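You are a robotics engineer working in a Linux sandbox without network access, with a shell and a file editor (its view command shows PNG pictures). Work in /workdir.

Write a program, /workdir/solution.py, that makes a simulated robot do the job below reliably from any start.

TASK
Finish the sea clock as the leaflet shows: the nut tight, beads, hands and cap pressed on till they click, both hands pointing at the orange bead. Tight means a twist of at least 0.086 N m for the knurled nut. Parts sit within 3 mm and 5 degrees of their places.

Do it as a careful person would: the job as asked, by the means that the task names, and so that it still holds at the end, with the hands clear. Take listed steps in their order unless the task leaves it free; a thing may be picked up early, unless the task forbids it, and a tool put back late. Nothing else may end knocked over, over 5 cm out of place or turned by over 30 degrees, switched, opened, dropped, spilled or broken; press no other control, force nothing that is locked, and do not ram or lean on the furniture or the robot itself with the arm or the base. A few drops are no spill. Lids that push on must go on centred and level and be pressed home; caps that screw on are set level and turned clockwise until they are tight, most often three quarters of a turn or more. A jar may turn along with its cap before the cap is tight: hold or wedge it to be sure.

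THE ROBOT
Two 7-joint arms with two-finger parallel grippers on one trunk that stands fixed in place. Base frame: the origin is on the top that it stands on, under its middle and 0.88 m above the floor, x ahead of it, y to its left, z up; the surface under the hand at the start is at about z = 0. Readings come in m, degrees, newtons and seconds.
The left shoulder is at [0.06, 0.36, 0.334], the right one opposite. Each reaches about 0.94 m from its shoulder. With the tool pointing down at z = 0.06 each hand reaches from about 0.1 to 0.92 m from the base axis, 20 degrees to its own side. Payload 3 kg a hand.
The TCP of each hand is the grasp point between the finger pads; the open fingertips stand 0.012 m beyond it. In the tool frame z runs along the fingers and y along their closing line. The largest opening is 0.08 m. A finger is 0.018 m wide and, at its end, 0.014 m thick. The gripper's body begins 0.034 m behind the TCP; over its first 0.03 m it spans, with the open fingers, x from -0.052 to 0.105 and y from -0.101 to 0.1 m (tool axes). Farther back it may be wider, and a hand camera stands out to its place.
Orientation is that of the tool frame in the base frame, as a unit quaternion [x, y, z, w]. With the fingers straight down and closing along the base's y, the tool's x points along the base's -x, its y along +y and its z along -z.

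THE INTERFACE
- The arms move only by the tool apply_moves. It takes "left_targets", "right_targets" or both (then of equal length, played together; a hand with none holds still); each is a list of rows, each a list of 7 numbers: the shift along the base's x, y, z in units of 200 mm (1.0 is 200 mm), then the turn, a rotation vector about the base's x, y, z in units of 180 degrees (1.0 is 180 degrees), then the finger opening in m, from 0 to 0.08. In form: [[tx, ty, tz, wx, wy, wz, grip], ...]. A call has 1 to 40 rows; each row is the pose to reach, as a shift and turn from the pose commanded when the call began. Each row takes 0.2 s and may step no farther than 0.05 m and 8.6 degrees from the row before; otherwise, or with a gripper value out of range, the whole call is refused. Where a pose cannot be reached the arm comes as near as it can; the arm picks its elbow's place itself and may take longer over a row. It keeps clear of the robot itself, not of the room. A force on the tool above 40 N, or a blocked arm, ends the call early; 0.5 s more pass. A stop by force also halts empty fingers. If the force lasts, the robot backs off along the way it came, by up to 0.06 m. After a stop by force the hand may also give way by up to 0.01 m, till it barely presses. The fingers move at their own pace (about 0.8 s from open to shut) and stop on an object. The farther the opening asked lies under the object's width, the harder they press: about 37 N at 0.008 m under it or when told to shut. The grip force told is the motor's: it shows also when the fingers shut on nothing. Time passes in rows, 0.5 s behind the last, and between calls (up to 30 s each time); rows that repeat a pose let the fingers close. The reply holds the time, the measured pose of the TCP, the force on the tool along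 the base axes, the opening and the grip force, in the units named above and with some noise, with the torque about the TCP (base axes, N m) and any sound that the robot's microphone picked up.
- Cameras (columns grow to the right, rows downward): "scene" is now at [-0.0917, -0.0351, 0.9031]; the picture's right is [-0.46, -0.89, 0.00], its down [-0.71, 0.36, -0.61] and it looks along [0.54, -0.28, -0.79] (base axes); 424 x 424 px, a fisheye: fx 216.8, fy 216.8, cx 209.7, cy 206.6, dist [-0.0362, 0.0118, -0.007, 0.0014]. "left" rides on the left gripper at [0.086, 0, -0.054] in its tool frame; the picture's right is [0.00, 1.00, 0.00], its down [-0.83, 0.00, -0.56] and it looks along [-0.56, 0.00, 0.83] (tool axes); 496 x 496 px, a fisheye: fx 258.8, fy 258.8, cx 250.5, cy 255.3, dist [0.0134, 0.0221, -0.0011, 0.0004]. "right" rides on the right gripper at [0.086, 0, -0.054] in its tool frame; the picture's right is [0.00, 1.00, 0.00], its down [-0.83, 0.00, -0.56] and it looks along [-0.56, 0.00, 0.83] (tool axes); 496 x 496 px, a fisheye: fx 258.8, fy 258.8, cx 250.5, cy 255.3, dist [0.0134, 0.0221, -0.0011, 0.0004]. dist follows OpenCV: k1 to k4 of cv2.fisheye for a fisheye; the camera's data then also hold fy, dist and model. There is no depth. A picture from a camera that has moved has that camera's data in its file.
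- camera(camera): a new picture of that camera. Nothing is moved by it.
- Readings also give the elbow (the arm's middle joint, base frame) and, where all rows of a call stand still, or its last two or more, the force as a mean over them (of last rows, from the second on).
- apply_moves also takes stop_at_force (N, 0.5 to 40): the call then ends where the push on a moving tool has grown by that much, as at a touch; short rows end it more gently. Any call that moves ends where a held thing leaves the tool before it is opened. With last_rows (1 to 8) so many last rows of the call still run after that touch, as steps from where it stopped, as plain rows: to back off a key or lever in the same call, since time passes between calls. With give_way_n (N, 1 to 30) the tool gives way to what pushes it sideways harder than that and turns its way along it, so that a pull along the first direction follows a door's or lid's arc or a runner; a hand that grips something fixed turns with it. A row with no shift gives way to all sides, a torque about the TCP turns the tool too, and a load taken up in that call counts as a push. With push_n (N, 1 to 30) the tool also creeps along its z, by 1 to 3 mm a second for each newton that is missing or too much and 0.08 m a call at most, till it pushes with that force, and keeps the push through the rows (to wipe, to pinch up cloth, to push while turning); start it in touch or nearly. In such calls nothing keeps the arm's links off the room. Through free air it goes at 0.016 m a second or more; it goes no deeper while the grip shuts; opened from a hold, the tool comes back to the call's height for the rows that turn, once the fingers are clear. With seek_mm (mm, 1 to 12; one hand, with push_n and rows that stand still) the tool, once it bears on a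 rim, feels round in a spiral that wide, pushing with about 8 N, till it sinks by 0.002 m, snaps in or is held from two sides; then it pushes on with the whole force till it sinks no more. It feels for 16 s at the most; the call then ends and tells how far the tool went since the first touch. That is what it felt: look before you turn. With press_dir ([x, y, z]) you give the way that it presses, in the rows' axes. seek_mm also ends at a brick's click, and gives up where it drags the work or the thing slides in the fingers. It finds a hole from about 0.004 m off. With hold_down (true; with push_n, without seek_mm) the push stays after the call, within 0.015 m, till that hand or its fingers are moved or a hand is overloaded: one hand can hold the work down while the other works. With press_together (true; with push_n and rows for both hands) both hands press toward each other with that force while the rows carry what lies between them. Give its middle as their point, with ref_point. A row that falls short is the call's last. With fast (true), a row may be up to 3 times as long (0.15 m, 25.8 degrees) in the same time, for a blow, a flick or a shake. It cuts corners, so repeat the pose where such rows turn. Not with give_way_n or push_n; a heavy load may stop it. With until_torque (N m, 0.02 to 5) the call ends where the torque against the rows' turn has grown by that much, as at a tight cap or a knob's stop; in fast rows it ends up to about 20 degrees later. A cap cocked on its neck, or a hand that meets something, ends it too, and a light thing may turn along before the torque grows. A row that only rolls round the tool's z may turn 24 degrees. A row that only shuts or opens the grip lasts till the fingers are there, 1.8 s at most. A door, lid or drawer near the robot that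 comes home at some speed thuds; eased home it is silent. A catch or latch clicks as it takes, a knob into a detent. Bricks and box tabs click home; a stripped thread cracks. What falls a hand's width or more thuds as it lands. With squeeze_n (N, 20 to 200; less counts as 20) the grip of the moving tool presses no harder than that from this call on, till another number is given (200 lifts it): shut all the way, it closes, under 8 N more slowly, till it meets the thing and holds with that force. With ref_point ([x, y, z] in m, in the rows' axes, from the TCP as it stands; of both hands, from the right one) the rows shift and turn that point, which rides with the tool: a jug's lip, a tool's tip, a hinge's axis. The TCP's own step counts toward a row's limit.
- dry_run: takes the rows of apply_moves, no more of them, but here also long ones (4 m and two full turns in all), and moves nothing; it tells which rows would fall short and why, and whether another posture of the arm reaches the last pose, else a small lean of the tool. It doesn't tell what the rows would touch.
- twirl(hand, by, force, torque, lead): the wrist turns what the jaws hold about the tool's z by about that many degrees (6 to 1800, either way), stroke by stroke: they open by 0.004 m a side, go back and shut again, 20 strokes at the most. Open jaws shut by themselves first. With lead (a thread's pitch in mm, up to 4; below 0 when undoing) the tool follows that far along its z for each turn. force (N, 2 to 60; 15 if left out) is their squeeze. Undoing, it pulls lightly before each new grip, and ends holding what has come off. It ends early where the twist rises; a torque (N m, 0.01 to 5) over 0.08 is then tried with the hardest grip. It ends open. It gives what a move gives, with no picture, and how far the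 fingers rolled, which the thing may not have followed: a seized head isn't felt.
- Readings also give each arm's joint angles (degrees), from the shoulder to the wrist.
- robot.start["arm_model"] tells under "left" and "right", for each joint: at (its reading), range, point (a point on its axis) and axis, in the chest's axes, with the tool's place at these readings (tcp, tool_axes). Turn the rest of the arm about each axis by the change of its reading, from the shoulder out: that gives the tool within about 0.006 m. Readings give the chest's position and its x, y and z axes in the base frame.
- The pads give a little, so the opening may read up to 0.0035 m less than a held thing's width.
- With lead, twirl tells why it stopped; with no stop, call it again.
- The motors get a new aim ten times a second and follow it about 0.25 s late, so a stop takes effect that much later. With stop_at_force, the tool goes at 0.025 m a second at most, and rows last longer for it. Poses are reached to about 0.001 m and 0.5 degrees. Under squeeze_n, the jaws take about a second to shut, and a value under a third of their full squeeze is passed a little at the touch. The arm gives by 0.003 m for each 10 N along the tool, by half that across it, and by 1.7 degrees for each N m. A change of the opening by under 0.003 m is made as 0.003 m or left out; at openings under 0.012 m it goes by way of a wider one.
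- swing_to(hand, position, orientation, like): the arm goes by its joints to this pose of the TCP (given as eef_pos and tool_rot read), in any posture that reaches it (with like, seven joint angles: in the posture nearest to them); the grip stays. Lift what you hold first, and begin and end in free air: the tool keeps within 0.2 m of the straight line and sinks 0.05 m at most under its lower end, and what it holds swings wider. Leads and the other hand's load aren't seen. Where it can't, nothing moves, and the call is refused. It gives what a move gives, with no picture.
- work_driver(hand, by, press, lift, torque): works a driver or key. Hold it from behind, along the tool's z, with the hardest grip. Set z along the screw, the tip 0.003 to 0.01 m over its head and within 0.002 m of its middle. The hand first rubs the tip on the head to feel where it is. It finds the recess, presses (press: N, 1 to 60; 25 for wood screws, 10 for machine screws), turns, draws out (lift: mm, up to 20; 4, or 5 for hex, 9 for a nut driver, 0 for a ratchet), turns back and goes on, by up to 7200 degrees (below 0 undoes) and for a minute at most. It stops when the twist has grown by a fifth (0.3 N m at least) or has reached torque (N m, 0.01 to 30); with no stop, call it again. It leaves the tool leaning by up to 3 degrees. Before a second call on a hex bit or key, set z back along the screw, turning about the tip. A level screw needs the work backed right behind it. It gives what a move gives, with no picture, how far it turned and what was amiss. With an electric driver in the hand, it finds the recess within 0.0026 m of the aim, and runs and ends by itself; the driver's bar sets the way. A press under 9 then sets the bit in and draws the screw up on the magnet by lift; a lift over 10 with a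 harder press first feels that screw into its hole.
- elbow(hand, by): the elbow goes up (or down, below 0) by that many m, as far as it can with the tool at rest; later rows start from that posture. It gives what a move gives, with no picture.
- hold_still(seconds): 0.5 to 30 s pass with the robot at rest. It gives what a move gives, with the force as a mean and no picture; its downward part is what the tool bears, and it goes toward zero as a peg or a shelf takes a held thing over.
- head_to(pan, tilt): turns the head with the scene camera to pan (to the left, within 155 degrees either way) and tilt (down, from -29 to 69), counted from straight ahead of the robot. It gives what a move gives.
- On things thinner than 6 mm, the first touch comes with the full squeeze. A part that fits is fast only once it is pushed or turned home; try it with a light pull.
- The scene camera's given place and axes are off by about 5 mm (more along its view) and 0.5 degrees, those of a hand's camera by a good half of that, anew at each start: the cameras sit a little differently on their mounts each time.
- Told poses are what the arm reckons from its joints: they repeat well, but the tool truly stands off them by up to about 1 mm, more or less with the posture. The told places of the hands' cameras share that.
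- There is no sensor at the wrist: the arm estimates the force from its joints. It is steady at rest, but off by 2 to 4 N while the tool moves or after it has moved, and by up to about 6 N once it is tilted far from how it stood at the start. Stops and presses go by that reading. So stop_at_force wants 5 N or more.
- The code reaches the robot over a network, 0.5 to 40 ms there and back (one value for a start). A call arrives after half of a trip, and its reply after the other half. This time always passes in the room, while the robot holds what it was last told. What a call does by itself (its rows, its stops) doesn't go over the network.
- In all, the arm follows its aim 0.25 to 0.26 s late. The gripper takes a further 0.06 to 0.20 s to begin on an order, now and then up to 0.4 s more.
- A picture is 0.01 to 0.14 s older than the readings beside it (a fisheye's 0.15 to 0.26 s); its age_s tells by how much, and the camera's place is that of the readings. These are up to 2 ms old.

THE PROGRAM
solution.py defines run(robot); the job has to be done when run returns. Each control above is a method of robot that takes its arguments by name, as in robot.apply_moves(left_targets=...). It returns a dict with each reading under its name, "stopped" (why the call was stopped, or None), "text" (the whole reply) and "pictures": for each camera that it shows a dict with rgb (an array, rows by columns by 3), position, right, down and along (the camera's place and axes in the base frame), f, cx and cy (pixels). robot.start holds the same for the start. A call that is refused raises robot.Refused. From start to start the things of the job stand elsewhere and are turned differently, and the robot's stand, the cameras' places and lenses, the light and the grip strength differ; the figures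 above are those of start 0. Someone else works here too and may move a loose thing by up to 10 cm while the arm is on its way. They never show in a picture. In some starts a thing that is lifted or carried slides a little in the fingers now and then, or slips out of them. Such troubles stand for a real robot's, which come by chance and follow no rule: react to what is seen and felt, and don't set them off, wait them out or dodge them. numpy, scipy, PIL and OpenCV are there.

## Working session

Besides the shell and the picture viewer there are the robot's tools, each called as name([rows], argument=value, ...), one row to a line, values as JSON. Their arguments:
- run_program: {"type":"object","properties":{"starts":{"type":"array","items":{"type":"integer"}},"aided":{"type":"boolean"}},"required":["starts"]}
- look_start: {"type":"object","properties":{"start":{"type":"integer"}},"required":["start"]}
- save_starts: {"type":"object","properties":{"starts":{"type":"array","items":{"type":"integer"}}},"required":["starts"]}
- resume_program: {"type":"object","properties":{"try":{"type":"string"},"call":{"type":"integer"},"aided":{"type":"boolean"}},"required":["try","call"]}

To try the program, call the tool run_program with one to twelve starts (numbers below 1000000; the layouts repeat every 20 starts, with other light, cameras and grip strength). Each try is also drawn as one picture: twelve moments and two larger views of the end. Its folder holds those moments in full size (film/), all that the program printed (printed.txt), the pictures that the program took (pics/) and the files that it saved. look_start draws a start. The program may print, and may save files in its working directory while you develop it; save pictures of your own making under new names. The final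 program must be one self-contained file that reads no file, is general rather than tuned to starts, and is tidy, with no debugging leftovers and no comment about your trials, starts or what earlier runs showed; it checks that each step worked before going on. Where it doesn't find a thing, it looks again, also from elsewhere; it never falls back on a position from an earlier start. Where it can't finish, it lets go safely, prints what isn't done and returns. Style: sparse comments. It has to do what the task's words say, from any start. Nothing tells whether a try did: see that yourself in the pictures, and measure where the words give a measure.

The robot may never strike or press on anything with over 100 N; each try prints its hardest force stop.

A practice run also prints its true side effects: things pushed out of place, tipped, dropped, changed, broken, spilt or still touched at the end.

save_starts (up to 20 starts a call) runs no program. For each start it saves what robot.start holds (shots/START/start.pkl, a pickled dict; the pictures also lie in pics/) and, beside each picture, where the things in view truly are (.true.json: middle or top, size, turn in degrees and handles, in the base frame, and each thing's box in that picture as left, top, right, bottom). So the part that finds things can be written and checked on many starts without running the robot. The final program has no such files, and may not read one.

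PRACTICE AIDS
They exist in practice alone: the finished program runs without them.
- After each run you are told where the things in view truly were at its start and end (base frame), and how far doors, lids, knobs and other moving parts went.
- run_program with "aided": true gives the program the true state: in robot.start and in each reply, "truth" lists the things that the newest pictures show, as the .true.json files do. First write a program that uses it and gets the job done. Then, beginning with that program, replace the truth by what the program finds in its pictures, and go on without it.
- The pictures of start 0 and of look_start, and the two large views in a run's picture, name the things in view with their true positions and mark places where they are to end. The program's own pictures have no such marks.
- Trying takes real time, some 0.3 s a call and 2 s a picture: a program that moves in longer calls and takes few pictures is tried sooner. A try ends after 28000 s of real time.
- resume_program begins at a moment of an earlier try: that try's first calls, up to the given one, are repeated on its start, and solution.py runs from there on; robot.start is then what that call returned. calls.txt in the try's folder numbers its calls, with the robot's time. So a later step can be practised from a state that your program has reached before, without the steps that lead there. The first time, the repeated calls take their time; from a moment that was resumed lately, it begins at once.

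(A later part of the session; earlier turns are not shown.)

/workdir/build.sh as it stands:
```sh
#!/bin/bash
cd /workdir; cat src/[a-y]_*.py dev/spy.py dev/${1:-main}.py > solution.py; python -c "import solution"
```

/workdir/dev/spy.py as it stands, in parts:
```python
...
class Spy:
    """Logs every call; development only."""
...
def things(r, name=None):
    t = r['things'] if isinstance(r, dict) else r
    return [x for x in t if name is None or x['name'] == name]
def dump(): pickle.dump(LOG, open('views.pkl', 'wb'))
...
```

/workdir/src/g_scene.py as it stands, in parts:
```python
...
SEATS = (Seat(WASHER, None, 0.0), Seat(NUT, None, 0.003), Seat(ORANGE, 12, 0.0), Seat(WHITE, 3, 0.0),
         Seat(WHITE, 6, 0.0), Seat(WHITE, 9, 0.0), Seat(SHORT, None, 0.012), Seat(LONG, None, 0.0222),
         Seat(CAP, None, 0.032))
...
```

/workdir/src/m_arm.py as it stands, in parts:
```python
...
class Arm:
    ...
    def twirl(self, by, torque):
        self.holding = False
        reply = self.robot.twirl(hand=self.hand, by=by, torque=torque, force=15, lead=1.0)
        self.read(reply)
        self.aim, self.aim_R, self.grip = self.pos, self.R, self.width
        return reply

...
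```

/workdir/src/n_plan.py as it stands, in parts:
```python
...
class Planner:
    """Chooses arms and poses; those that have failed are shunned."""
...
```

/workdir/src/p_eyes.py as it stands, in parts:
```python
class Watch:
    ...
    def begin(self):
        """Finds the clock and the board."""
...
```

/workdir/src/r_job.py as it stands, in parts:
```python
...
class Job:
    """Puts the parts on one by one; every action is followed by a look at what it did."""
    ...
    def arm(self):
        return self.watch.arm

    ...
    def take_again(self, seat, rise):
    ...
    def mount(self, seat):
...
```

```bash
cd /workdir && ./build.sh && for r in 040_start40 040_start50 039_start25 039_start21; do echo $r; grep ' twirl ' runs/$r/log.txt | cut -c1-520; done; sed -n '/twirl/,+3p' runs/040_start40/calls.txt | cut -c1-300 | head -20
```

```text
040_start40
   #114 twirl r t235/339 [265.7, -2.9, 57.5] yaw -80.5 pitch 0.1 F [0.5, -0.2, 0.1] Tz 0.03 w 36.4 {'by': 900, 'torque': 0.06, 'force': 15, 'lead': 1.0} ['fingers rolled: 800.0', 'strokes: 5']
   #115 twirl r t295/432 [265.9, -2.7, 56.1] yaw -80.7 pitch 0.5 F [-0.2, 0.1, -0.5] Tz 0.11 w 37.4 {'by': 900, 'torque': 0.06, 'force': 15, 'lead': 1.0} ['fingers rolled: 720.0', 'strokes: 5']
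   #116 twirl r t360/533 [266.5, -3.6, 54.2] yaw 63.2 pitch 0.1 F [0.3, 0.5, 0.1] Tz 0.14 w 36.7 {'by': 900, 'torque': 0.06, 'force': 15, 'lead': 1.0} ['fingers rolled: 596.0', 'strokes: 6', 'stopped: the twist at the wrist rose to the torque asked for']
   #117 twirl r t372/553 [266.4, -3.6, 54.0] yaw 63.3 pitch 0.2 F [0.0, 0.2, -0.2] Tz -0.12 w 36.1 {'by': 24, 'torque': 0.14, 'force': 15, 'lead': 1.0} ['fingers rolled: 0.0', 'strokes: 2', 'stopped: the twist at the wrist rose to the torque asked for']
040_start50
   #185 twirl r t346/431 [256.9, 304.2, 57.7] yaw -245.3 pitch -0.3 F [-0.5, 0.0, -1.4] Tz -0.09 w 37.1 {'by': 900, 'torque': 0.06, 'force': 15, 'lead': 1.0} ['fingers rolled: 441.0', 'strokes: 7']
   #186 twirl r t416/542 [256.8, 304.7, 55.6] yaw -245.8 pitch -0.1 F [-0.5, -0.4, 0.0] Tz -0.03 w 35.0 {'by': 900, 'torque': 0.06, 'force': 15, 'lead': 1.0} ['fingers rolled: 900.0', 'strokes: 6']
   #187 twirl r t480/659 [257.6, 304.3, 53.7] yaw -246.4 pitch 0.1 F [-0.5, -0.3, -0.5] Tz 0.04 w 35.0 {'by': 900, 'torque': 0.06, 'force': 15, 'lead': 1.0} ['fingers rolled: 721.0', 'strokes: 7']
   #188 twirl r t503/699 [258.1, 304.3, 53.4] yaw -159.9 pitch 0.2 F [-2.0, 0.0, -0.5] Tz -0.06 w 35.0 {'by': 900, 'torque': 0.06, 'force': 15, 'lead': 1.0} ['fingers rolled: 64.0', 'strokes: 3', 'stopped: the twist at the wrist rose to the torque asked for']
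   #189 twirl r t515/721 [258.4, 304.3, 53.2] yaw -165.1 pitch 0.2 F [-0.3, -0.4, -0.9] Tz -0.05 w 35.0 {'by': 24, 'torque': 0.14, 'force': 15, 'lead': 1.0} ['fingers rolled: 2.0', 'strokes: 2', 'stopped: the twist at the wrist rose to the torque asked for']
039_start25
   #141 twirl r t249/428 [229.8, -4.2, 54.7] yaw -79.9 pitch 0.0 F [-1.9, 0.5, 0.2] Tz -0.1 w 35.2 {'by': 900, 'torque': 0.06, 'force': 15, 'lead': 1.0} ['fingers rolled: 800.0', 'strokes: 5']
   #142 twirl r t308/538 [229.0, -6.5, 52.6] yaw -79.6 pitch -0.6 F [-1.3, 0.5, 1.3] Tz -0.27 w 35.2 {'by': 900, 'torque': 0.06, 'force': 15, 'lead': 1.0} ['fingers rolled: 720.0', 'strokes: 5']
   #143 twirl r t372/665 [229.6, -7.3, 50.3] yaw 78.6 pitch 0.6 F [-1.6, 1.2, 3.0] Tz -0.2 w 35.3 {'by': 900, 'torque': 0.06, 'force': 15, 'lead': 1.0} ['fingers rolled: 610.0', 'strokes: 6', 'stopped: the twist at the wrist rose to the torque asked for']
   #144 twirl r t386/699 [229.6, -7.5, 50.3] yaw 62.1 pitch 0.4 F [0.0, 2.4, 0.9] Tz -0.13 w 37.2 {'by': 24, 'torque': 0.14, 'force': 15, 'lead': 1.0} ['fingers rolled: 9.0', 'strokes: 2', 'stopped: the twist at the wrist rose to the torque asked for']
039_start21
   #100 twirl r t191/314 [271.1, -12.4, 56.7] yaw -90.2 pitch -0.2 F [0.0, 0.3, 0.6] Tz -0.12 w 37.4 {'by': 900, 'torque': 0.06, 'force': 15, 'lead': 1.0} ['fingers rolled: 810.0', 'strokes: 6']
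   #101 twirl r t266/445 [271.2, -12.5, 54.9] yaw 30.1 pitch -0.0 F [1.0, 0.9, 1.3] Tz 0.01 w 37.4 {'by': 900, 'torque': 0.06, 'force': 15, 'lead': 1.0} ['fingers rolled: 780.0', 'strokes: 7']
   #102 twirl r t321/547 [270.7, -13.0, 53.5] yaw 64.4 pitch 1.0 F [0.7, -0.3, 0.9] Tz 0.1 w 36.7 {'by': 900, 'torque': 0.06, 'force': 15, 'lead': 1.0} ['fingers rolled: 537.0', 'strokes: 6', 'stopped: the twist at the wrist rose to the torque asked for']
   #103 twirl r t333/568 [270.7, -13.0, 53.4] yaw 62.8 pitch 1.0 F [0.0, -0.4, 0.0] Tz 0.07 w 36.3 {'by': 24, 'torque': 0.14, 'force': 15, 'lead': 1.0} ['fingers rolled: 1.0', 'strokes: 2', 'stopped: the twist at the wrist rose to the torque asked for']
114 235.2 s twirl
115 295.1 s twirl
116 360.0 s twirl
117 371.9 s twirl
```

```bash
cd /workdir && cat > dev/ex36.py <<'EOF'
def run(robot):
    spy = Spy(robot); job = Job(spy)
    job.scene = job.watch.begin(); job.planner = Planner(job.watch)
    for _ in range(2):
        job.mount(job.scene.to_do[0]); job.scene.to_do.pop(0)
    seat = SEATS[1]
    def state(tag):
        r = spy.camera(camera=job.arm.hand); T = {t['name']: t for t in things(r['truth'])}
        n, c = T.get('knurled nut'), T.get('clock face')
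        print(tag, 'nut', n and n['yaw'], 'clock', c and c['yaw'])
    job.take_again(seat, 0.0); arm = job.arm; state('start')
    for by, tq in ((24, 0.086), (24, 0.12), (-24, 0.05), (-24, 0.07), (-24, 0.086), (-24, 0.1), (-24, 0.12), (-24, 0.14), (-24, 0.17), (-24, 0.2), (90, 0.06), (90, 0.06), (24, 0.086), (24, 0.1), (24, 0.12), (24, 0.14), (24, 0.17), (24, 0.2), (24, 0.25), (24, 0.3)):
        r = spy.twirl(hand=arm.hand, by=by, torque=tq, force=15, lead=1.0 if by > 0 else -1.0)
        rolled = [l for l in r['text'].splitlines() if l.startswith(('fingers rolled', 'heard'))]
        state('%d %.3f %s %s' % (by, tq, rolled, (r['stopped'] or '-')[-30:]))
    dump()
EOF
./build.sh ex36
```

```text
(no output)
```

run_program(starts=[21], aided=true)

```text
start 21: the program ran to its end; ended at 554 s after 157 calls; force stops 0; side effects: none; picture: runs/041_start21/film.png
truly, at the start (base frame, m): clock face middle [0.271, -0.011, 0.041], turned 28.0 degrees; washer middle [0.353, 0.125, 0.019], turned -90.0 degrees; knurled nut middle [0.297, 0.125, 0.014], turned -90.0 degrees; short hand middle [0.177, -0.164, 0.014], turned 103.0 degrees; long hand middle [0.33, -0.234, 0.014], turned -78.0 degrees; spindle cap middle [0.267, -0.292, 0.015], turned 45.0 degrees; orange hour bead middle [0.297, 0.306, 0.006], turned 15.0 degrees; white hour bead middle [0.372, 0.192, 0.015], turned 66.0 degrees; white hour bead middle [0.21, 0.228, 0.015], turned 102.0 degrees; white hour bead middle [0.204, 0.181, 0.015], turned -165.0 degrees; resin stirrer head middle [0.396, 0.45, 0.299], slid to 0.0 (shut 0.0, open 0.11); resin stirrer paddle middle [0.348, 0.45, 0.184], turned to 0.0 degrees (shut 0.0, open 360.0); sea clock leaflet middle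 [0.515, -0.077, 0.133], turned -88.0 degrees; paint shaker plug middle [0.673, 0.15, 0.24], turned -90.0 degrees; ink bottle middle [0.567, -0.252, 0.578], turned -100.0 degrees; paint shaker rubber cup middle [0.453, 0.23, 0.082], slid to -0.0 (shut 0.0, open 0.004)
truly, at the end (base frame, m): clock face middle [0.27, -0.013, 0.041], turned 23.0 degrees; washer middle [0.271, -0.013, 0.036], turned -119.0 degrees; knurled nut middle [0.27, -0.013, 0.042], turned -72.0 degrees; short hand middle [0.178, -0.164, 0.014], turned 103.0 degrees; long hand middle [0.33, -0.234, 0.014], turned -78.0 degrees; spindle cap middle [0.267, -0.292, 0.015], turned 45.0 degrees; orange hour bead middle [0.297, 0.306, 0.006], turned 15.0 degrees; white hour bead middle [0.372, 0.192, 0.015], turned 66.0 degrees; white hour bead middle [0.21, 0.228, 0.015], turned 102.0 degrees; white hour bead middle [0.204, 0.181, 0.015], turned -165.0 degrees; clock making board middle [0.285, -0.01, 0.011], turned -90.0 degrees; sea clock leaflet middle [0.515, -0.077, 0.133], turned -88.0 degrees; paint shaker middle [0.453, 0.23, 0.035], turned -90.0 degrees; paint shaker rubber cup middle [0.453, 0.23, 0.082], slid to -0.0 (shut 0.0, open 0.004); resin stirrer head middle [0.396, 0.45, 0.299], slid to 0.0 (shut 0.0, open 0.11); paint shaker cord middle [0.627, 0.167, 0.062]
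truly, parts that move: resin stirrer head slides from 0 (shut) to 110 (open) mm: 0 at the start, 0 to 0 on the way, 0 at the end; resin stirrer paddle turns from 0 (shut) to 360 (open) degrees: 0 at the start, 0 to 0 on the way, 0 at the end; paint shaker rubber cup slides from 0 (shut) to 4 (open) mm: -0 at the start, -0 to -0 on the way, -0 at the end; resin stirrer power switch turns from 0 (shut) to 40 (open) degrees: -0 at the start, -0 to -0 on the way, -0 at the end; resin bench first stack first drawer slides from 0 (shut) to 380 (open) mm: 0 at the start, 0 to 0 on the way, 0 at the end; ultraviolet lamp tray slides from 0 (shut) to 130 (open) mm: 0 at the start, 0 to 0 on the way, 0 at the end; ultraviolet lamp start button slides from 0 (shut) to 3 (open) mm: -0 at the start, -0 to -0 on the way, -0 at the end
start nut -63.0 clock 28.0
24 0.086 ['fingers rolled: 0.0'] t rose to the torque asked for nut -66.0 clock 28.0
24 0.120 ['fingers rolled: 0.0'] t rose to the torque asked for nut -67.0 clock 26.0
-24 0.050 ['fingers rolled: 0.0'] t rose to the torque asked for nut -66.0 clock 26.0
-24 0.070 ['fingers rolled: -1.0'] t rose to the torque asked for nut -65.0 clock 26.0
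-24 0.086 ['fingers rolled: -1.0'] t rose to the torque asked for nut -65.0 clock 26.0
-24 0.100 ['fingers rolled: -1.0'] t rose to the torque asked for nut -64.0 clock 26.0
-24 0.120 ['fingers rolled: -1.0'] t rose to the torque asked for nut -63.0 clock 26.0
-24 0.140 ['fingers rolled: -24.0'] - nut -39.0 clock 26.0
-24 0.170 ['fingers rolled: -24.0'] - nut -15.0 clock 26.0
-24 0.200 ['fingers rolled: -24.0'] - nut 9.0 clock 26.0
90 0.060 ['fingers rolled: 62.0'] t rose to the torque asked for nut -60.0 clock 26.0
90 0.060 ['fingers rolled: 0.0'] t rose to the torque asked for nut -61.0 clock 26.0
24 0.086 ['fingers rolled: 1.0'] t rose to the torque asked for nut -63.0 clock 26.0
24 0.100 ['fingers rolled: 1.0'] t rose to the torque asked for nut -64.0 clock 26.0
24 0.120 ['fingers rolled: 2.0'] t rose to the torque asked for nut -65.0 clock 26.0
24 0.140 ['fingers rolled: 2.0'] t rose to the torque asked for nut -66.0 clock 26.0
24 0.170 ['fingers rolled: 2.0'] t rose to the torque asked for nut -68.0 clock 26.0
24 0.200 ['fingers rolled: 1.0'] t rose to the torque asked for nut -69.0 clock 26.0
24 0.250 ['fingers rolled: 24.0'] - nut -71.0 clock 24.0
24 0.300 ['fingers rolled: 24.0'] - nut -72.0 clock 23.0
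```

```bash
cd /workdir && ./build.sh
```

```text
(no output)
```

run_program(starts=[43,48,70,51,52,54,55,57,59,56], aided=true)

```text
start 43: the program ran to its end; ended at 1056 s after 589 calls; force stops 0; side effects: none; picture: runs/042_start43/film.png
truly, at the start (base frame, m): clock face middle [0.289, 0.04, 0.041], turned -90.0 degrees; washer middle [0.353, 0.175, 0.019], turned -90.0 degrees; knurled nut middle [0.272, 0.169, 0.014], turned -54.0 degrees; short hand middle [0.333, -0.086, 0.014], turned 25.0 degrees; long hand middle [0.336, -0.197, 0.014], turned -76.0 degrees; spindle cap middle [0.22, -0.239, 0.015], turned 86.0 degrees; orange hour bead middle [0.353, 0.295, 0.015], turned -90.0 degrees; white hour bead middle [0.368, 0.241, 0.015], turned 81.0 degrees; white hour bead middle [0.189, 0.286, 0.015], turned -103.0 degrees; white hour bead middle [0.218, 0.216, 0.015], turned 12.0 degrees; resin stirrer head middle [0.396, 0.5, 0.299], slid to 0.0 (shut 0.0, open 0.11); resin stirrer paddle middle [0.348, 0.5, 0.184], turned to 0.0 degrees (shut 0.0, open 360.0); sea clock leaflet middle [0.527, -0.02, 0.133], turned -92.0 degrees; paint shaker plug middle [0.673, 0.2, 0.24], turned -90.0 degrees; resin stirrer plug middle [0.673, 0.4, 0.24], turned -90.0 degrees; resin stirrer middle [0.383, 0.5, 0.185], turned -90.0 degrees
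truly, at the end (base frame, m): clock face middle [0.269, 0.043, 0.041], turned -98.0 degrees; knurled nut middle [0.269, 0.043, 0.042], turned -8.0 degrees; short hand middle [0.288, 0.04, 0.052], turned -98.0 degrees; long hand middle [0.3, 0.038, 0.062], turned -98.0 degrees; spindle cap middle [0.269, 0.043, 0.073], turned 85.0 degrees; orange hour bead middle [0.334, 0.034, 0.041], turned 156.0 degrees; white hour bead middle [0.204, 0.052, 0.041], turned -42.0 degrees; white hour bead middle [0.278, 0.108, 0.041], turned -88.0 degrees; white hour bead middle [0.26, -0.023, 0.041], turned -28.0 degrees; ink bottle middle [0.565, -0.347, 0.578], turned -108.0 degrees; ink bottle middle [0.567, -0.395, 0.578], turned -112.0 degrees; ink bottle middle [0.568, -0.3, 0.578], turned -110.0 degrees; ink bottle middle [0.567, -0.443, 0.578], turned -91.0 degrees; ink bottle middle [0.569, -0.253, 0.578], turned -58.0 degrees; ink bottle middle [0.567, -0.202, 0.578], turned -100.0 degrees; resin stirrer head middle [0.396, 0.5, 0.299], slid to 0.0 (shut 0.0, open 0.11)
truly, parts that move: resin stirrer head slides from 0 (shut) to 110 (open) mm: 0 at the start, 0 to 0 on the way, 0 at the end; resin stirrer paddle turns from 0 (shut) to 360 (open) degrees: 0 at the start, 0 to 0 on the way, 0 at the end; resin stirrer power switch turns from 0 (shut) to 40 (open) degrees: -0 at the start, -0 to -0 on the way, -0 at the end; paint shaker rubber cup slides from 0 (shut) to 4 (open) mm: -0 at the start, -0 to -0 on the way, -0 at the end; resin bench first stack first drawer slides from 0 (shut) to 380 (open) mm: 0 at the start, 0 to 0 on the way, 0 at the end; ultraviolet lamp tray slides from 0 (shut) to 130 (open) mm: 0 at the start, 0 to 0 on the way, 0 at the end;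 ultraviolet lamp start button slides from 0 (shut) to 3 (open) mm: -0 at the start, -0 to -0 on the way, -0 at the end
washer: it does not find its pin
washer: it does not find its pin
nut: it does not find its pin
The clock is finished.

start 48: the program ran to its end; ended at 1134 s after 694 calls; force stops 0; side effects: none; picture: runs/042_start48/film.png
truly, at the start (base frame, m): clock face middle [0.282, -0.018, 0.041], turned 77.0 degrees; washer middle [0.353, 0.125, 0.019], turned -90.0 degrees; knurled nut middle [0.297, 0.125, 0.014], turned -90.0 degrees; short hand middle [0.2, -0.156, 0.014], turned -102.0 degrees; long hand middle [0.269, -0.185, 0.014], turned 5.0 degrees; spindle cap middle [0.211, -0.279, 0.015], turned -61.0 degrees; orange hour bead middle [0.353, 0.245, 0.015], turned -90.0 degrees; white hour bead middle [0.345, 0.21, 0.015], turned 155.0 degrees; white hour bead middle [0.249, 0.316, 0.007], turned -7.0 degrees; white hour bead middle [0.211, 0.192, 0.015], turned 47.0 degrees; resin stirrer head middle [0.396, 0.45, 0.299], slid to 0.0 (shut 0.0, open 0.11); resin stirrer plug middle [0.673, 0.35, 0.24], turned -90.0 degrees; resin stirrer paddle middle [0.348, 0.45, 0.184], turned to 0.0 degrees (shut 0.0, open 360.0); sea clock leaflet middle [0.497, -0.07, 0.133], turned -90.0 degrees; paint shaker rubber cup middle [0.453, 0.23, 0.082], slid to -0.0 (shut 0.0, open 0.004); paint shaker plug middle [0.673, 0.15, 0.24], turned -90.0 degrees
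truly, at the end (base frame, m): clock face middle [0.277, -0.024, 0.041], turned 79.0 degrees; knurled nut middle [0.277, -0.024, 0.042], turned -52.0 degrees; short hand middle [0.259, -0.02, 0.052], turned 79.0 degrees; long hand middle [0.247, -0.018, 0.062], turned 79.0 degrees; spindle cap middle [0.277, -0.024, 0.073], turned -71.0 degrees; orange hour bead middle [0.212, -0.011, 0.041], turned -22.0 degrees; white hour bead middle [0.29, 0.041, 0.041], turned -68.0 degrees; white hour bead middle [0.264, -0.088, 0.041], turned -88.0 degrees; white hour bead middle [0.342, -0.036, 0.041], turned 86.0 degrees; ink bottle middle [0.568, -0.35, 0.578], turned -110.0 degrees; ink bottle middle [0.565, -0.397, 0.578], turned -108.0 degrees; ink bottle middle [0.569, -0.303, 0.578], turned -58.0 degrees; ink bottle middle [0.567, -0.445, 0.578], turned -112.0 degrees; ink bottle middle [0.567, -0.252, 0.578], turned -100.0 degrees; resin stirrer head middle [0.396, 0.45, 0.299], slid to 0.0 (shut 0.0, open 0.11); resin stirrer paddle middle [0.348, 0.45, 0.184], turned to 0.0 degrees (shut 0.0, open 360.0)
truly, parts that move: resin stirrer head slides from 0 (shut) to 110 (open) mm: 0 at the start, 0 to 0 on the way, 0 at the end; resin stirrer paddle turns from 0 (shut) to 360 (open) degrees: 0 at the start, 0 to 0 on the way, 0 at the end; paint shaker rubber cup slides from 0 (shut) to 4 (open) mm: -0 at the start, -0 to -0 on the way, -0 at the end; resin bench first stack first drawer slides from 0 (shut) to 380 (open) mm: 0 at the start, 0 to 0 on the way, 0 at the end; resin stirrer power switch turns from 0 (shut) to 40 (open) degrees: -0 at the start, -0 to -0 on the way, -0 at the end; ultraviolet lamp tray slides from 0 (shut) to 130 (open) mm: 0 at the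 start, 0 to 0 on the way, 0 at the end; ultraviolet lamp start button slides from 0 (shut) to 3 (open) mm: -0 at the start, -0 to -0 on the way, -0 at the end
white bead at 9 o'clock: it slipped out of the fingers
white bead at 9 o'clock: it is no longer there
The clock is finished.

start 70: the program ran to its end; ended at 1445 s after 736 calls; force stops 0; side effects: none; picture: runs/042_start70/film.png
truly, at the start (base frame, m): clock face middle [0.257, 0.307, 0.041], turned 93.0 degrees; washer middle [0.353, 0.425, 0.019], turned -90.0 degrees; knurled nut middle [0.297, 0.425, 0.014], turned -90.0 degrees; short hand middle [0.202, 0.153, 0.014], turned -67.0 degrees; long hand middle [0.291, 0.103, 0.014], turned 151.0 degrees; spindle cap middle [0.222, 0.051, 0.015], turned 11.0 degrees; orange hour bead middle [0.368, 0.559, 0.015], turned 77.0 degrees; white hour bead middle [0.34, 0.508, 0.015], turned 34.0 degrees; white hour bead middle [0.171, 0.57, 0.007], turned 126.0 degrees; white hour bead middle [0.279, 0.512, 0.015], turned 64.0 degrees; resin stirrer head middle [0.397, 0.75, 0.299], slid to 0.0 (shut 0.0, open 0.11); paint shaker rubber cup middle [0.453, 0.53, 0.082], slid to -0.0 (shut 0.0, open 0.004); sea clock leaflet middle [0.517, 0.227, 0.133], turned -88.0 degrees; paint shaker plug middle [0.673, 0.45, 0.24], turned -90.0 degrees; resin stirrer plug middle [0.673, 0.65, 0.24], turned -90.0 degrees; resin stirrer paddle middle [0.348, 0.75, 0.184], turned to 0.0 degrees (shut 0.0, open 360.0)
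truly, at the end (base frame, m): clock face middle [0.25, 0.295, 0.041], turned 96.0 degrees; knurled nut middle [0.25, 0.295, 0.042], turned -88.0 degrees; short hand middle [0.231, 0.293, 0.052], turned 96.0 degrees; long hand middle [0.219, 0.292, 0.062], turned 96.0 degrees; spindle cap middle [0.25, 0.295, 0.073], turned 131.0 degrees; orange hour bead middle [0.184, 0.288, 0.041], turned -112.0 degrees; white hour bead middle [0.315, 0.302, 0.041], turned 113.0 degrees; white hour bead middle [0.256, 0.229, 0.041], turned 6.0 degrees; white hour bead middle [0.243, 0.36, 0.041], turned -51.0 degrees; ink bottle middle [0.566, -0.193, 0.578], turned -91.0 degrees; ink bottle middle [0.567, -0.145, 0.578], turned -112.0 degrees; ink bottle middle [0.565, -0.097, 0.578], turned -108.0 degrees; ink bottle middle [0.568, -0.05, 0.578], turned -110.0 degrees; ink bottle middle [0.567, 0.048, 0.578], turned -100.0 degrees; ink bottle middle [0.569, -0.004, 0.578], turned -58.0 degrees
truly, parts that move: resin stirrer head slides from 0 (shut) to 110 (open) mm: 0 at the start, 0 to 0 on the way, 0 at the end; paint shaker rubber cup slides from 0 (shut) to 4 (open) mm: -0 at the start, -0 to -0 on the way, -0 at the end; resin stirrer paddle turns from 0 (shut) to 360 (open) degrees: 0 at the start, 0 to 0 on the way, 0 at the end; ultraviolet lamp start button slides from 0 (shut) to 3 (open) mm: -0 at the start, -0 to -0 on the way, -0 at the end; ultraviolet lamp tray slides from 0 (shut) to 130 (open) mm: 0 at the start, 0 to 0 on the way, 0 at the end; resin stirrer power switch turns from 0 (shut) to 40 (open) degrees: -0 at the start, -0 to -0 on the way, -0 at the end
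orange bead at 12 o'clock: it is no longer there
The clock is finished.

start 51: the program ran to its end; ended at 1788 s after 1066 calls; force stops 0; side effects: none; picture: runs/042_start51/film.png
truly, at the start (base frame, m): clock face middle [0.249, 0.002, 0.041], turned -83.0 degrees; washer middle [0.353, 0.125, 0.019], turned -90.0 degrees; knurled nut middle [0.297, 0.125, 0.014], turned -90.0 degrees; short hand middle [0.19, -0.143, 0.018], turned -108.0 degrees; long hand middle [0.319, -0.191, 0.014], turned 38.0 degrees; spindle cap middle [0.21, -0.226, 0.015], turned -72.0 degrees; orange hour bead middle [0.36, 0.293, 0.007], turned 164.0 degrees; white hour bead middle [0.347, 0.165, 0.015], turned 33.0 degrees; white hour bead middle [0.225, 0.222, 0.015], turned -169.0 degrees; white hour bead middle [0.259, 0.206, 0.015], turned 37.0 degrees; resin stirrer head middle [0.396, 0.45, 0.299], slid to 0.0 (shut 0.0, open 0.11); resin stirrer paddle middle [0.348, 0.45, 0.184], turned to 0.0 degrees (shut 0.0, open 360.0); sea clock leaflet middle [0.505, -0.081, 0.133], turned -90.0 degrees; resin stirrer plug middle [0.673, 0.35, 0.24], turned -90.0 degrees; ink bottle middle [0.567, -0.252, 0.578], turned -100.0 degrees; paint shaker rubber cup middle [0.453, 0.23, 0.082], slid to -0.0 (shut 0.0, open 0.004)
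truly, at the end (base frame, m): clock face middle [0.248, 0.001, 0.041], turned -83.0 degrees; washer middle [0.248, 0.001, 0.036], turned -95.0 degrees; knurled nut middle [0.248, 0.001, 0.042], turned -109.0 degrees; short hand middle [0.189, -0.143, 0.017], turned -109.0 degrees; long hand middle [0.319, -0.191, 0.014], turned 38.0 degrees; spindle cap middle [0.21, -0.226, 0.015], turned -72.0 degrees; white hour bead middle [0.347, 0.165, 0.015], turned 33.0 degrees; white hour bead middle [0.225, 0.222, 0.015], turned -169.0 degrees; white hour bead middle [0.259, 0.206, 0.015], turned 37.0 degrees; ink bottle middle [0.565, -0.397, 0.578], turned -108.0 degrees; ink bottle middle [0.568, -0.35, 0.578], turned -110.0 degrees; ink bottle middle [0.569, -0.303, 0.578], turned -58.0 degrees; ink bottle middle [0.567, -0.445, 0.578], turned -112.0 degrees; ink bottle middle [0.567, -0.252, 0.578], turned -100.0 degrees; ink bottle middle [0.567, -0.493, 0.578], turned -91.0 degrees; resin stirrer head middle [0.396, 0.45, 0.299], slid to 0.0 (shut 0.0, open 0.11)
truly, parts that move: resin stirrer head slides from 0 (shut) to 110 (open) mm: 0 at the start, 0 to 0 on the way, 0 at the end; resin stirrer paddle turns from 0 (shut) to 360 (open) degrees: 0 at the start, 0 to 0 on the way, 0 at the end; paint shaker rubber cup slides from 0 (shut) to 4 (open) mm: -0 at the start, -0 to -0 on the way, -0 at the end; resin stirrer power switch turns from 0 (shut) to 40 (open) degrees: -0 at the start, -0 to -0 on the way, -0 at the end; resin bench first stack first drawer slides from 0 (shut) to 380 (open) mm: 0 at the start, 0 to 0 on the way, 0 at the end; ultraviolet lamp tray slides from 0 (shut) to 130 (open) mm: 0 at the start, 0 to 0 on the way, 0 at the end; ultraviolet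 lamp start button slides from 0 (shut) to 3 (open) mm: -0 at the start, -0 to -0 on the way, -0 at the end
orange bead at 12 o'clock: it is no longer there
orange bead at 12 o'clock: it was not found
orange bead at 12 o'clock: it was not found
orange bead at 12 o'clock: it was not found
orange bead at 12 o'clock: it was not found
Stopped: a part stays out of sight
Not done: orange bead at 12 o'clock, white bead at 3 o'clock, white bead at 6 o'clock, white bead at 9 o'clock, short hand, long hand, cap

start 52: the program ran to its end; ended at 791 s after 437 calls; force stops 0; side effects: none; picture: runs/042_start52/film.png
truly, at the start (base frame, m): clock face middle [0.289, 0.04, 0.041], turned -90.0 degrees; washer middle [0.353, 0.175, 0.019], turned -90.0 degrees; knurled nut middle [0.303, 0.211, 0.014], turned 101.0 degrees; short hand middle [0.297, -0.123, 0.014], turned -66.0 degrees; long hand middle [0.321, -0.197, 0.014], turned -102.0 degrees; spindle cap middle [0.261, -0.247, 0.015], turned -171.0 degrees; orange hour bead middle [0.317, 0.365, 0.007], turned -2.0 degrees; white hour bead middle [0.328, 0.268, 0.015], turned -178.0 degrees; white hour bead middle [0.236, 0.319, 0.015], turned 125.0 degrees; white hour bead middle [0.256, 0.263, 0.015], turned -126.0 degrees; resin stirrer head middle [0.396, 0.5, 0.299], slid to 0.0 (shut 0.0, open 0.11); sea clock leaflet middle [0.511, -0.031, 0.133], turned -91.0 degrees; resin stirrer paddle middle [0.348, 0.5, 0.184], turned to 0.0 degrees (shut 0.0, open 360.0); paint shaker plug middle [0.673, 0.2, 0.24], turned -90.0 degrees; resin stirrer plug middle [0.673, 0.4, 0.24], turned -90.0 degrees; paint shaker rubber cup middle [0.453, 0.28, 0.082], slid to -0.0 (shut 0.0, open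 0.004)
truly, at the end (base frame, m): clock face middle [0.283, 0.042, 0.041], turned -93.0 degrees; knurled nut middle [0.283, 0.042, 0.042], turned 85.0 degrees; short hand middle [0.302, 0.041, 0.052], turned -93.0 degrees; long hand middle [0.314, 0.041, 0.062], turned -93.0 degrees; spindle cap middle [0.283, 0.042, 0.073], turned -119.0 degrees; orange hour bead middle [0.349, 0.039, 0.041], turned -77.0 degrees; white hour bead middle [0.28, -0.024, 0.041], turned 91.0 degrees; white hour bead middle [0.286, 0.108, 0.041], turned -37.0 degrees; white hour bead middle [0.217, 0.045, 0.041], turned -171.0 degrees; ink bottle middle [0.565, -0.347, 0.578], turned -108.0 degrees; ink bottle middle [0.567, -0.395, 0.578], turned -112.0 degrees; ink bottle middle [0.568, -0.3, 0.578], turned -110.0 degrees; ink bottle middle [0.567, -0.443, 0.578], turned -91.0 degrees; ink bottle middle [0.569, -0.253, 0.578], turned -58.0 degrees; ink bottle middle [0.567, -0.202, 0.578], turned -100.0 degrees; resin stirrer head middle [0.396, 0.5, 0.299], slid to 0.0 (shut 0.0, open 0.11)
truly, parts that move: resin stirrer head slides from 0 (shut) to 110 (open) mm: 0 at the start, 0 to 0 on the way, 0 at the end; resin stirrer paddle turns from 0 (shut) to 360 (open) degrees: 0 at the start, 0 to 0 on the way, 0 at the end; paint shaker rubber cup slides from 0 (shut) to 4 (open) mm: -0 at the start, -0 to -0 on the way, -0 at the end; resin stirrer power switch turns from 0 (shut) to 40 (open) degrees: -0 at the start, -0 to -0 on the way, -0 at the end; ultraviolet lamp tray slides from 0 (shut) to 130 (open) mm: 0 at the start, 0 to 0 on the way, 0 at the end; ultraviolet lamp start button slides from 0 (shut) to 3 (open) mm: -0 at the start, -0 to -0 on the way, -0 at the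 end
The clock is finished.

start 54: the program ran to its end; ended at 726 s after 396 calls; force stops 0; side effects: none; picture: runs/042_start54/film.png
truly, at the start (base frame, m): clock face middle [0.245, -0.002, 0.041], turned -176.0 degrees; washer middle [0.345, 0.125, 0.019], turned -90.0 degrees; knurled nut middle [0.275, 0.151, 0.014], turned 80.0 degrees; short hand middle [0.216, -0.179, 0.014], turned -111.0 degrees; long hand middle [0.317, -0.195, 0.014], turned -90.0 degrees; spindle cap middle [0.181, -0.238, 0.015], turned -107.0 degrees; orange hour bead middle [0.363, 0.268, 0.015], turned 42.0 degrees; white hour bead middle [0.345, 0.187, 0.015], turned -90.0 degrees; white hour bead middle [0.199, 0.239, 0.015], turned 24.0 degrees; white hour bead middle [0.254, 0.207, 0.015], turned 100.0 degrees; resin stirrer head middle [0.396, 0.45, 0.299], slid to 0.0 (shut 0.0, open 0.11); resin stirrer paddle middle [0.348, 0.45, 0.184], turned to 0.0 degrees (shut 0.0, open 360.0); resin stirrer plug middle [0.673, 0.35, 0.24], turned -90.0 degrees; sea clock leaflet middle [0.509, -0.07, 0.133], turned -95.0 degrees; paint shaker rubber cup middle [0.453, 0.23, 0.082], slid to -0.0 (shut 0.0, open 0.004); resin stirrer power switch middle [0.399, 0.398, 0.035], turned to -0.0 degrees (shut 0.0, open 40.0)
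truly, at the end (base frame, m): clock face middle [0.235, 0.002, 0.041], turned -178.0 degrees; knurled nut middle [0.235, 0.002, 0.042], turned 30.0 degrees; short hand middle [0.236, -0.017, 0.052], turned -177.0 degrees; long hand middle [0.237, -0.029, 0.062], turned -177.0 degrees; spindle cap middle [0.235, 0.002, 0.073], turned 28.0 degrees; orange hour bead middle [0.238, -0.064, 0.041], turned -13.0 degrees; white hour bead middle [0.233, 0.068, 0.041], turned 46.0 degrees; white hour bead middle [0.301, 0.005, 0.041], turned -51.0 degrees; white hour bead middle [0.17, -0.001, 0.041], turned 43.0 degrees; ink bottle middle [0.568, -0.35, 0.578], turned -110.0 degrees; ink bottle middle [0.565, -0.397, 0.578], turned -108.0 degrees; ink bottle middle [0.569, -0.304, 0.578], turned -58.0 degrees; ink bottle middle [0.567, -0.445, 0.578], turned -112.0 degrees; ink bottle middle [0.567, -0.252, 0.578], turned -100.0 degrees; resin stirrer head middle [0.396, 0.45, 0.299], slid to 0.0 (shut 0.0, open 0.11); resin stirrer paddle middle [0.348, 0.45, 0.184], turned to 0.0 degrees (shut 0.0, open 360.0)
truly, parts that move: resin stirrer head slides from 0 (shut) to 110 (open) mm: 0 at the start, 0 to 0 on the way, 0 at the end; resin stirrer paddle turns from 0 (shut) to 360 (open) degrees: 0 at the start, 0 to 0 on the way, 0 at the end; paint shaker rubber cup slides from 0 (shut) to 4 (open) mm: -0 at the start, -0 to -0 on the way, -0 at the end; resin stirrer power switch turns from 0 (shut) to 40 (open) degrees: -0 at the start, -0 to -0 on the way, -0 at the end; resin bench first stack first drawer slides from 0 (shut) to 380 (open) mm: 0 at the start, 0 to 0 on the way, 0 at the end; ultraviolet lamp tray slides from 0 (shut) to 130 (open) mm: 0 at the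 start, 0 to 0 on the way, 0 at the end; ultraviolet lamp start button slides from 0 (shut) to 3 (open) mm: -0 at the start, -0 to -0 on the way, -0 at the end
orange bead at 12 o'clock: it is no longer there
The clock is finished.

start 55: the program ran to its end; ended at 856 s after 507 calls; force stops 0; side effects: none; picture: runs/042_start55/film.png
truly, at the start (base frame, m): clock face middle [0.289, -0.01, 0.041], turned -90.0 degrees; washer middle [0.353, 0.125, 0.019], turned -90.0 degrees; knurled nut middle [0.284, 0.126, 0.014], turned -93.0 degrees; short hand middle [0.188, -0.144, 0.014], turned 65.0 degrees; long hand middle [0.31, -0.222, 0.014], turned 98.0 degrees; spindle cap middle [0.236, -0.255, 0.015], turned -153.0 degrees; orange hour bead middle [0.353, 0.245, 0.015], turned -90.0 degrees; white hour bead middle [0.361, 0.173, 0.015], turned -170.0 degrees; white hour bead middle [0.222, 0.223, 0.015], turned -146.0 degrees; white hour bead middle [0.176, 0.159, 0.006], turned 107.0 degrees; paint shaker rubber cup middle [0.453, 0.23, 0.082], slid to -0.0 (shut 0.0, open 0.004); resin stirrer head middle [0.396, 0.45, 0.299], slid to 0.0 (shut 0.0, open 0.11); resin stirrer paddle middle [0.348, 0.45, 0.184], turned to 0.0 degrees (shut 0.0, open 360.0); paint shaker middle [0.453, 0.23, 0.035], turned -90.0 degrees; resin stirrer power switch middle [0.399, 0.398, 0.035], turned to -0.0 degrees (shut 0.0, open 40.0); paint shaker plug middle [0.673, 0.15, 0.24], turned -90.0 degrees
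truly, at the end (base frame, m): clock face middle [0.283, -0.008, 0.041], turned -95.0 degrees; knurled nut middle [0.283, -0.008, 0.042], turned -64.0 degrees; short hand middle [0.302, -0.01, 0.052], turned -95.0 degrees; long hand middle [0.314, -0.01, 0.062], turned -94.0 degrees; spindle cap middle [0.283, -0.008, 0.073], turned -76.0 degrees; orange hour bead middle [0.349, -0.014, 0.041], turned 156.0 degrees; white hour bead middle [0.218, -0.002, 0.041], turned -13.0 degrees; white hour bead middle [0.278, -0.074, 0.041], turned 175.0 degrees; white hour bead middle [0.289, 0.058, 0.041], turned 152.0 degrees; ink bottle middle [0.565, -0.397, 0.578], turned -108.0 degrees; ink bottle middle [0.568, -0.35, 0.578], turned -110.0 degrees; ink bottle middle [0.569, -0.304, 0.578], turned -58.0 degrees; ink bottle middle [0.567, -0.445, 0.578], turned -112.0 degrees; ink bottle middle [0.567, -0.252, 0.578], turned -100.0 degrees; resin stirrer head middle [0.396, 0.45, 0.299], slid to 0.0 (shut 0.0, open 0.11); resin stirrer paddle middle [0.348, 0.45, 0.184], turned to 0.0 degrees (shut 0.0, open 360.0)
truly, parts that move: paint shaker rubber cup slides from 0 (shut) to 4 (open) mm: -0 at the start, -0 to -0 on the way, -0 at the end; resin stirrer head slides from 0 (shut) to 110 (open) mm: 0 at the start, 0 to 0 on the way, 0 at the end; resin stirrer paddle turns from 0 (shut) to 360 (open) degrees: 0 at the start, 0 to 0 on the way, 0 at the end; resin stirrer power switch turns from 0 (shut) to 40 (open) degrees: -0 at the start, -0 to -0 on the way, -0 at the end; resin bench first stack first drawer slides from 0 (shut) to 380 (open) mm: 0 at the start, 0 to 0 on the way, 0 at the end; ultraviolet lamp tray slides from 0 (shut) to 130 (open) mm: 0 at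 the start, 0 to 0 on the way, 0 at the end; ultraviolet lamp start button slides from 0 (shut) to 3 (open) mm: -0 at the start, -0 to -0 on the way, -0 at the end
cap: it slipped out of the fingers
The clock is finished.

start 57: the program ran to its end; ended at 787 s after 439 calls; force stops 0; side effects: none; picture: runs/042_start57/film.png
truly, at the start (base frame, m): clock face middle [0.282, 0.053, 0.041], turned -89.0 degrees; washer middle [0.344, 0.189, 0.019], turned -89.0 degrees; knurled nut middle [0.266, 0.172, 0.014], turned -126.0 degrees; short hand middle [0.289, -0.069, 0.014], turned 120.0 degrees; long hand middle [0.323, -0.131, 0.014], turned -89.0 degrees; spindle cap middle [0.182, -0.152, 0.015], turned -98.0 degrees; orange hour bead middle [0.342, 0.309, 0.015], turned -89.0 degrees; white hour bead middle [0.331, 0.247, 0.015], turned 13.0 degrees; white hour bead middle [0.248, 0.333, 0.015], turned -19.0 degrees; white hour bead middle [0.217, 0.278, 0.015], turned 93.0 degrees; resin stirrer head middle [0.396, 0.5, 0.299], slid to 0.0 (shut 0.0, open 0.11); resin stirrer paddle middle [0.348, 0.5, 0.184], turned to 0.0 degrees (shut 0.0, open 360.0); sea clock leaflet middle [0.522, -0.016, 0.133], turned -91.0 degrees; paint shaker rubber cup middle [0.453, 0.28, 0.082], slid to -0.0 (shut 0.0, open 0.004); paint shaker plug middle [0.673, 0.2, 0.24], turned -90.0 degrees; resin stirrer power switch middle [0.399, 0.448, 0.035], turned to -0.0 degrees (shut 0.0, open 40.0)
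truly, at the end (base frame, m): clock face middle [0.281, 0.052, 0.041], turned -89.0 degrees; knurled nut middle [0.281, 0.052, 0.042], turned -81.0 degrees; short hand middle [0.3, 0.052, 0.052], turned -89.0 degrees; long hand middle [0.312, 0.052, 0.062], turned -89.0 degrees; spindle cap middle [0.281, 0.052, 0.073], turned -83.0 degrees; orange hour bead middle [0.347, 0.053, 0.041], turned 142.0 degrees; white hour bead middle [0.215, 0.05, 0.041], turned -127.0 degrees; white hour bead middle [0.28, 0.118, 0.041], turned 80.0 degrees; white hour bead middle [0.282, -0.014, 0.041], turned -172.0 degrees; ink bottle middle [0.565, -0.347, 0.578], turned -108.0 degrees; ink bottle middle [0.567, -0.395, 0.578], turned -112.0 degrees; ink bottle middle [0.568, -0.3, 0.578], turned -110.0 degrees; ink bottle middle [0.567, -0.443, 0.578], turned -91.0 degrees; ink bottle middle [0.569, -0.253, 0.578], turned -58.0 degrees; ink bottle middle [0.567, -0.202, 0.578], turned -100.0 degrees; resin stirrer head middle [0.396, 0.5, 0.299], slid to 0.0 (shut 0.0, open 0.11)
truly, parts that move: resin stirrer head slides from 0 (shut) to 110 (open) mm: 0 at the start, 0 to 0 on the way, 0 at the end; resin stirrer paddle turns from 0 (shut) to 360 (open) degrees: 0 at the start, 0 to 0 on the way, 0 at the end; paint shaker rubber cup slides from 0 (shut) to 4 (open) mm: -0 at the start, -0 to -0 on the way, -0 at the end; resin stirrer power switch turns from 0 (shut) to 40 (open) degrees: -0 at the start, -0 to -0 on the way, -0 at the end; ultraviolet lamp tray slides from 0 (shut) to 130 (open) mm: 0 at the start, 0 to 0 on the way, 0 at the end; ultraviolet lamp start button slides from 0 (shut) to 3 (open) mm: -0 at the start, -0 to -0 on the way, -0 at the end
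The clock is finished.

start 59: the program ran to its end; ended at 762 s after 468 calls; force stops 0; side effects: none; picture: runs/042_start59/film.png
truly, at the start (base frame, m): clock face middle [0.181, 0.001, 0.041], turned -12.0 degrees; washer middle [0.324, 0.137, 0.019], turned -90.0 degrees; knurled nut middle [0.242, 0.132, 0.014], turned -177.0 degrees; short hand middle [0.254, -0.121, 0.014], turned -90.0 degrees; long hand middle [0.298, -0.182, 0.014], turned -90.0 degrees; spindle cap middle [0.232, -0.2, 0.015], turned -96.0 degrees; orange hour bead middle [0.325, 0.257, 0.015], turned -90.0 degrees; white hour bead middle [0.327, 0.219, 0.015], turned -36.0 degrees; white hour bead middle [0.19, 0.232, 0.015], turned 147.0 degrees; resin stirrer head middle [0.396, 0.45, 0.299], slid to 0.0 (shut 0.0, open 0.11); sea clock leaflet middle [0.533, -0.056, 0.133], turned -89.0 degrees; resin stirrer paddle middle [0.348, 0.45, 0.184], turned to 0.0 degrees (shut 0.0, open 360.0); paint shaker plug middle [0.673, 0.15, 0.24], turned -90.0 degrees; resin stirrer plug middle [0.673, 0.35, 0.24], turned -90.0 degrees; paint shaker rubber cup middle [0.453, 0.23, 0.082], slid to -0.0 (shut 0.0, open 0.004); paint shaker cord middle [0.627, 0.167, 0.062]
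truly, at the end (base frame, m): clock face middle [0.18, -0.001, 0.041], turned -12.0 degrees; knurled nut middle [0.18, -0.001, 0.042], turned 173.0 degrees; short hand middle [0.184, 0.018, 0.052], turned -12.0 degrees; long hand middle [0.187, 0.03, 0.062], turned -12.0 degrees; spindle cap middle [0.18, -0.001, 0.073], turned -110.0 degrees; orange hour bead middle [0.194, 0.064, 0.041], turned -115.0 degrees; white hour bead middle [0.116, 0.013, 0.042], turned -179.0 degrees; white hour bead middle [0.167, -0.065, 0.041], turned 68.0 degrees; white hour bead middle [0.245, -0.014, 0.041], turned 58.0 degrees; ink bottle middle [0.565, -0.397, 0.578], turned -108.0 degrees; ink bottle middle [0.568, -0.35, 0.578], turned -110.0 degrees; ink bottle middle [0.569, -0.303, 0.578], turned -58.0 degrees; ink bottle middle [0.567, -0.445, 0.578], turned -112.0 degrees; ink bottle middle [0.567, -0.252, 0.578], turned -100.0 degrees; ink bottle middle [0.567, -0.493, 0.578], turned -91.0 degrees; resin stirrer head middle [0.396, 0.45, 0.299], slid to 0.0 (shut 0.0, open 0.11)
truly, parts that move: resin stirrer head slides from 0 (shut) to 110 (open) mm: 0 at the start, 0 to 0 on the way, 0 at the end; resin stirrer paddle turns from 0 (shut) to 360 (open) degrees: 0 at the start, 0 to 0 on the way, 0 at the end; paint shaker rubber cup slides from 0 (shut) to 4 (open) mm: -0 at the start, -0 to -0 on the way, -0 at the end; resin stirrer power switch turns from 0 (shut) to 40 (open) degrees: -0 at the start, -0 to -0 on the way, -0 at the end; resin bench first stack first drawer slides from 0 (shut) to 380 (open) mm: 0 at the start, 0 to 0 on the way, 0 at the end; ultraviolet lamp tray slides from 0 (shut) to 130 (open) mm: 0 at the start, 0 to 0 on the way, 0 at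 the end; ultraviolet lamp start button slides from 0 (shut) to 3 (open) mm: -0 at the start, -0 to -0 on the way, -0 at the end
white bead at 9 o'clock: the arm does not get there
The clock is finished.

start 56: the program ran to its end; ended at 890 s after 504 calls; force stops 0; side effects: none; picture: runs/042_start56/film.png
truly, at the start (base frame, m): clock face middle [0.289, -0.01, 0.041], turned -90.0 degrees; washer middle [0.353, 0.125, 0.019], turned -90.0 degrees; knurled nut middle [0.276, 0.155, 0.014], turned -55.0 degrees; short hand middle [0.216, -0.178, 0.014], turned 136.0 degrees; long hand middle [0.319, -0.208, 0.014], turned -95.0 degrees; spindle cap middle [0.281, -0.266, 0.015], turned 151.0 degrees; orange hour bead middle [0.372, 0.234, 0.015], turned 163.0 degrees; white hour bead middle [0.334, 0.177, 0.015], turned 76.0 degrees; white hour bead middle [0.21, 0.27, 0.015], turned 96.0 degrees; white hour bead middle [0.17, 0.225, 0.007], turned 83.0 degrees; resin stirrer head middle [0.396, 0.45, 0.299], slid to 0.0 (shut 0.0, open 0.11); resin stirrer paddle middle [0.348, 0.45, 0.184], turned to 0.0 degrees (shut 0.0, open 360.0); resin stirrer plug middle [0.673, 0.35, 0.24], turned -90.0 degrees; ink bottle middle [0.567, -0.252, 0.578], turned -100.0 degrees; sea clock leaflet middle [0.514, -0.072, 0.133], turned -87.0 degrees; paint shaker rubber cup middle [0.453, 0.23, 0.082], slid to -0.0 (shut 0.0, open 0.004)
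truly, at the end (base frame, m): clock face middle [0.29, -0.009, 0.041], turned -90.0 degrees; knurled nut middle [0.29, -0.009, 0.042], turned -32.0 degrees; short hand middle [0.309, -0.009, 0.052], turned -90.0 degrees; long hand middle [0.32, -0.01, 0.062], turned -91.0 degrees; spindle cap middle [0.29, -0.009, 0.073], turned 55.0 degrees; orange hour bead middle [0.356, -0.01, 0.041], turned 166.0 degrees; white hour bead middle [0.224, -0.009, 0.041], turned -157.0 degrees; white hour bead middle [0.289, -0.075, 0.041], turned -124.0 degrees; white hour bead middle [0.29, 0.057, 0.041], turned 114.0 degrees; ink bottle middle [0.565, -0.397, 0.578], turned -108.0 degrees; ink bottle middle [0.568, -0.35, 0.578], turned -110.0 degrees; ink bottle middle [0.569, -0.304, 0.578], turned -58.0 degrees; ink bottle middle [0.567, -0.445, 0.578], turned -112.0 degrees; ink bottle middle [0.567, -0.252, 0.578], turned -100.0 degrees; resin stirrer head middle [0.396, 0.45, 0.299], slid to 0.0 (shut 0.0, open 0.11); resin stirrer paddle middle [0.348, 0.45, 0.184], turned to 0.0 degrees (shut 0.0, open 360.0)
truly, parts that move: resin stirrer head slides from 0 (shut) to 110 (open) mm: 0 at the start, 0 to 0 on the way, 0 at the end; resin stirrer paddle turns from 0 (shut) to 360 (open) degrees: 0 at the start, 0 to 0 on the way, 0 at the end; paint shaker rubber cup slides from 0 (shut) to 4 (open) mm: -0 at the start, -0 to -0 on the way, -0 at the end; resin stirrer power switch turns from 0 (shut) to 40 (open) degrees: -0 at the start, -0 to -0 on the way, -0 at the end; resin bench first stack first drawer slides from 0 (shut) to 380 (open) mm: 0 at the start, 0 to 0 on the way, 0 at the end; ultraviolet lamp tray slides from 0 (shut) to 130 (open) mm: 0 at the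 start, 0 to 0 on the way, 0 at the end; ultraviolet lamp start button slides from 0 (shut) to 3 (open) mm: -0 at the start, -0 to -0 on the way, -0 at the end
The clock is finished.
```

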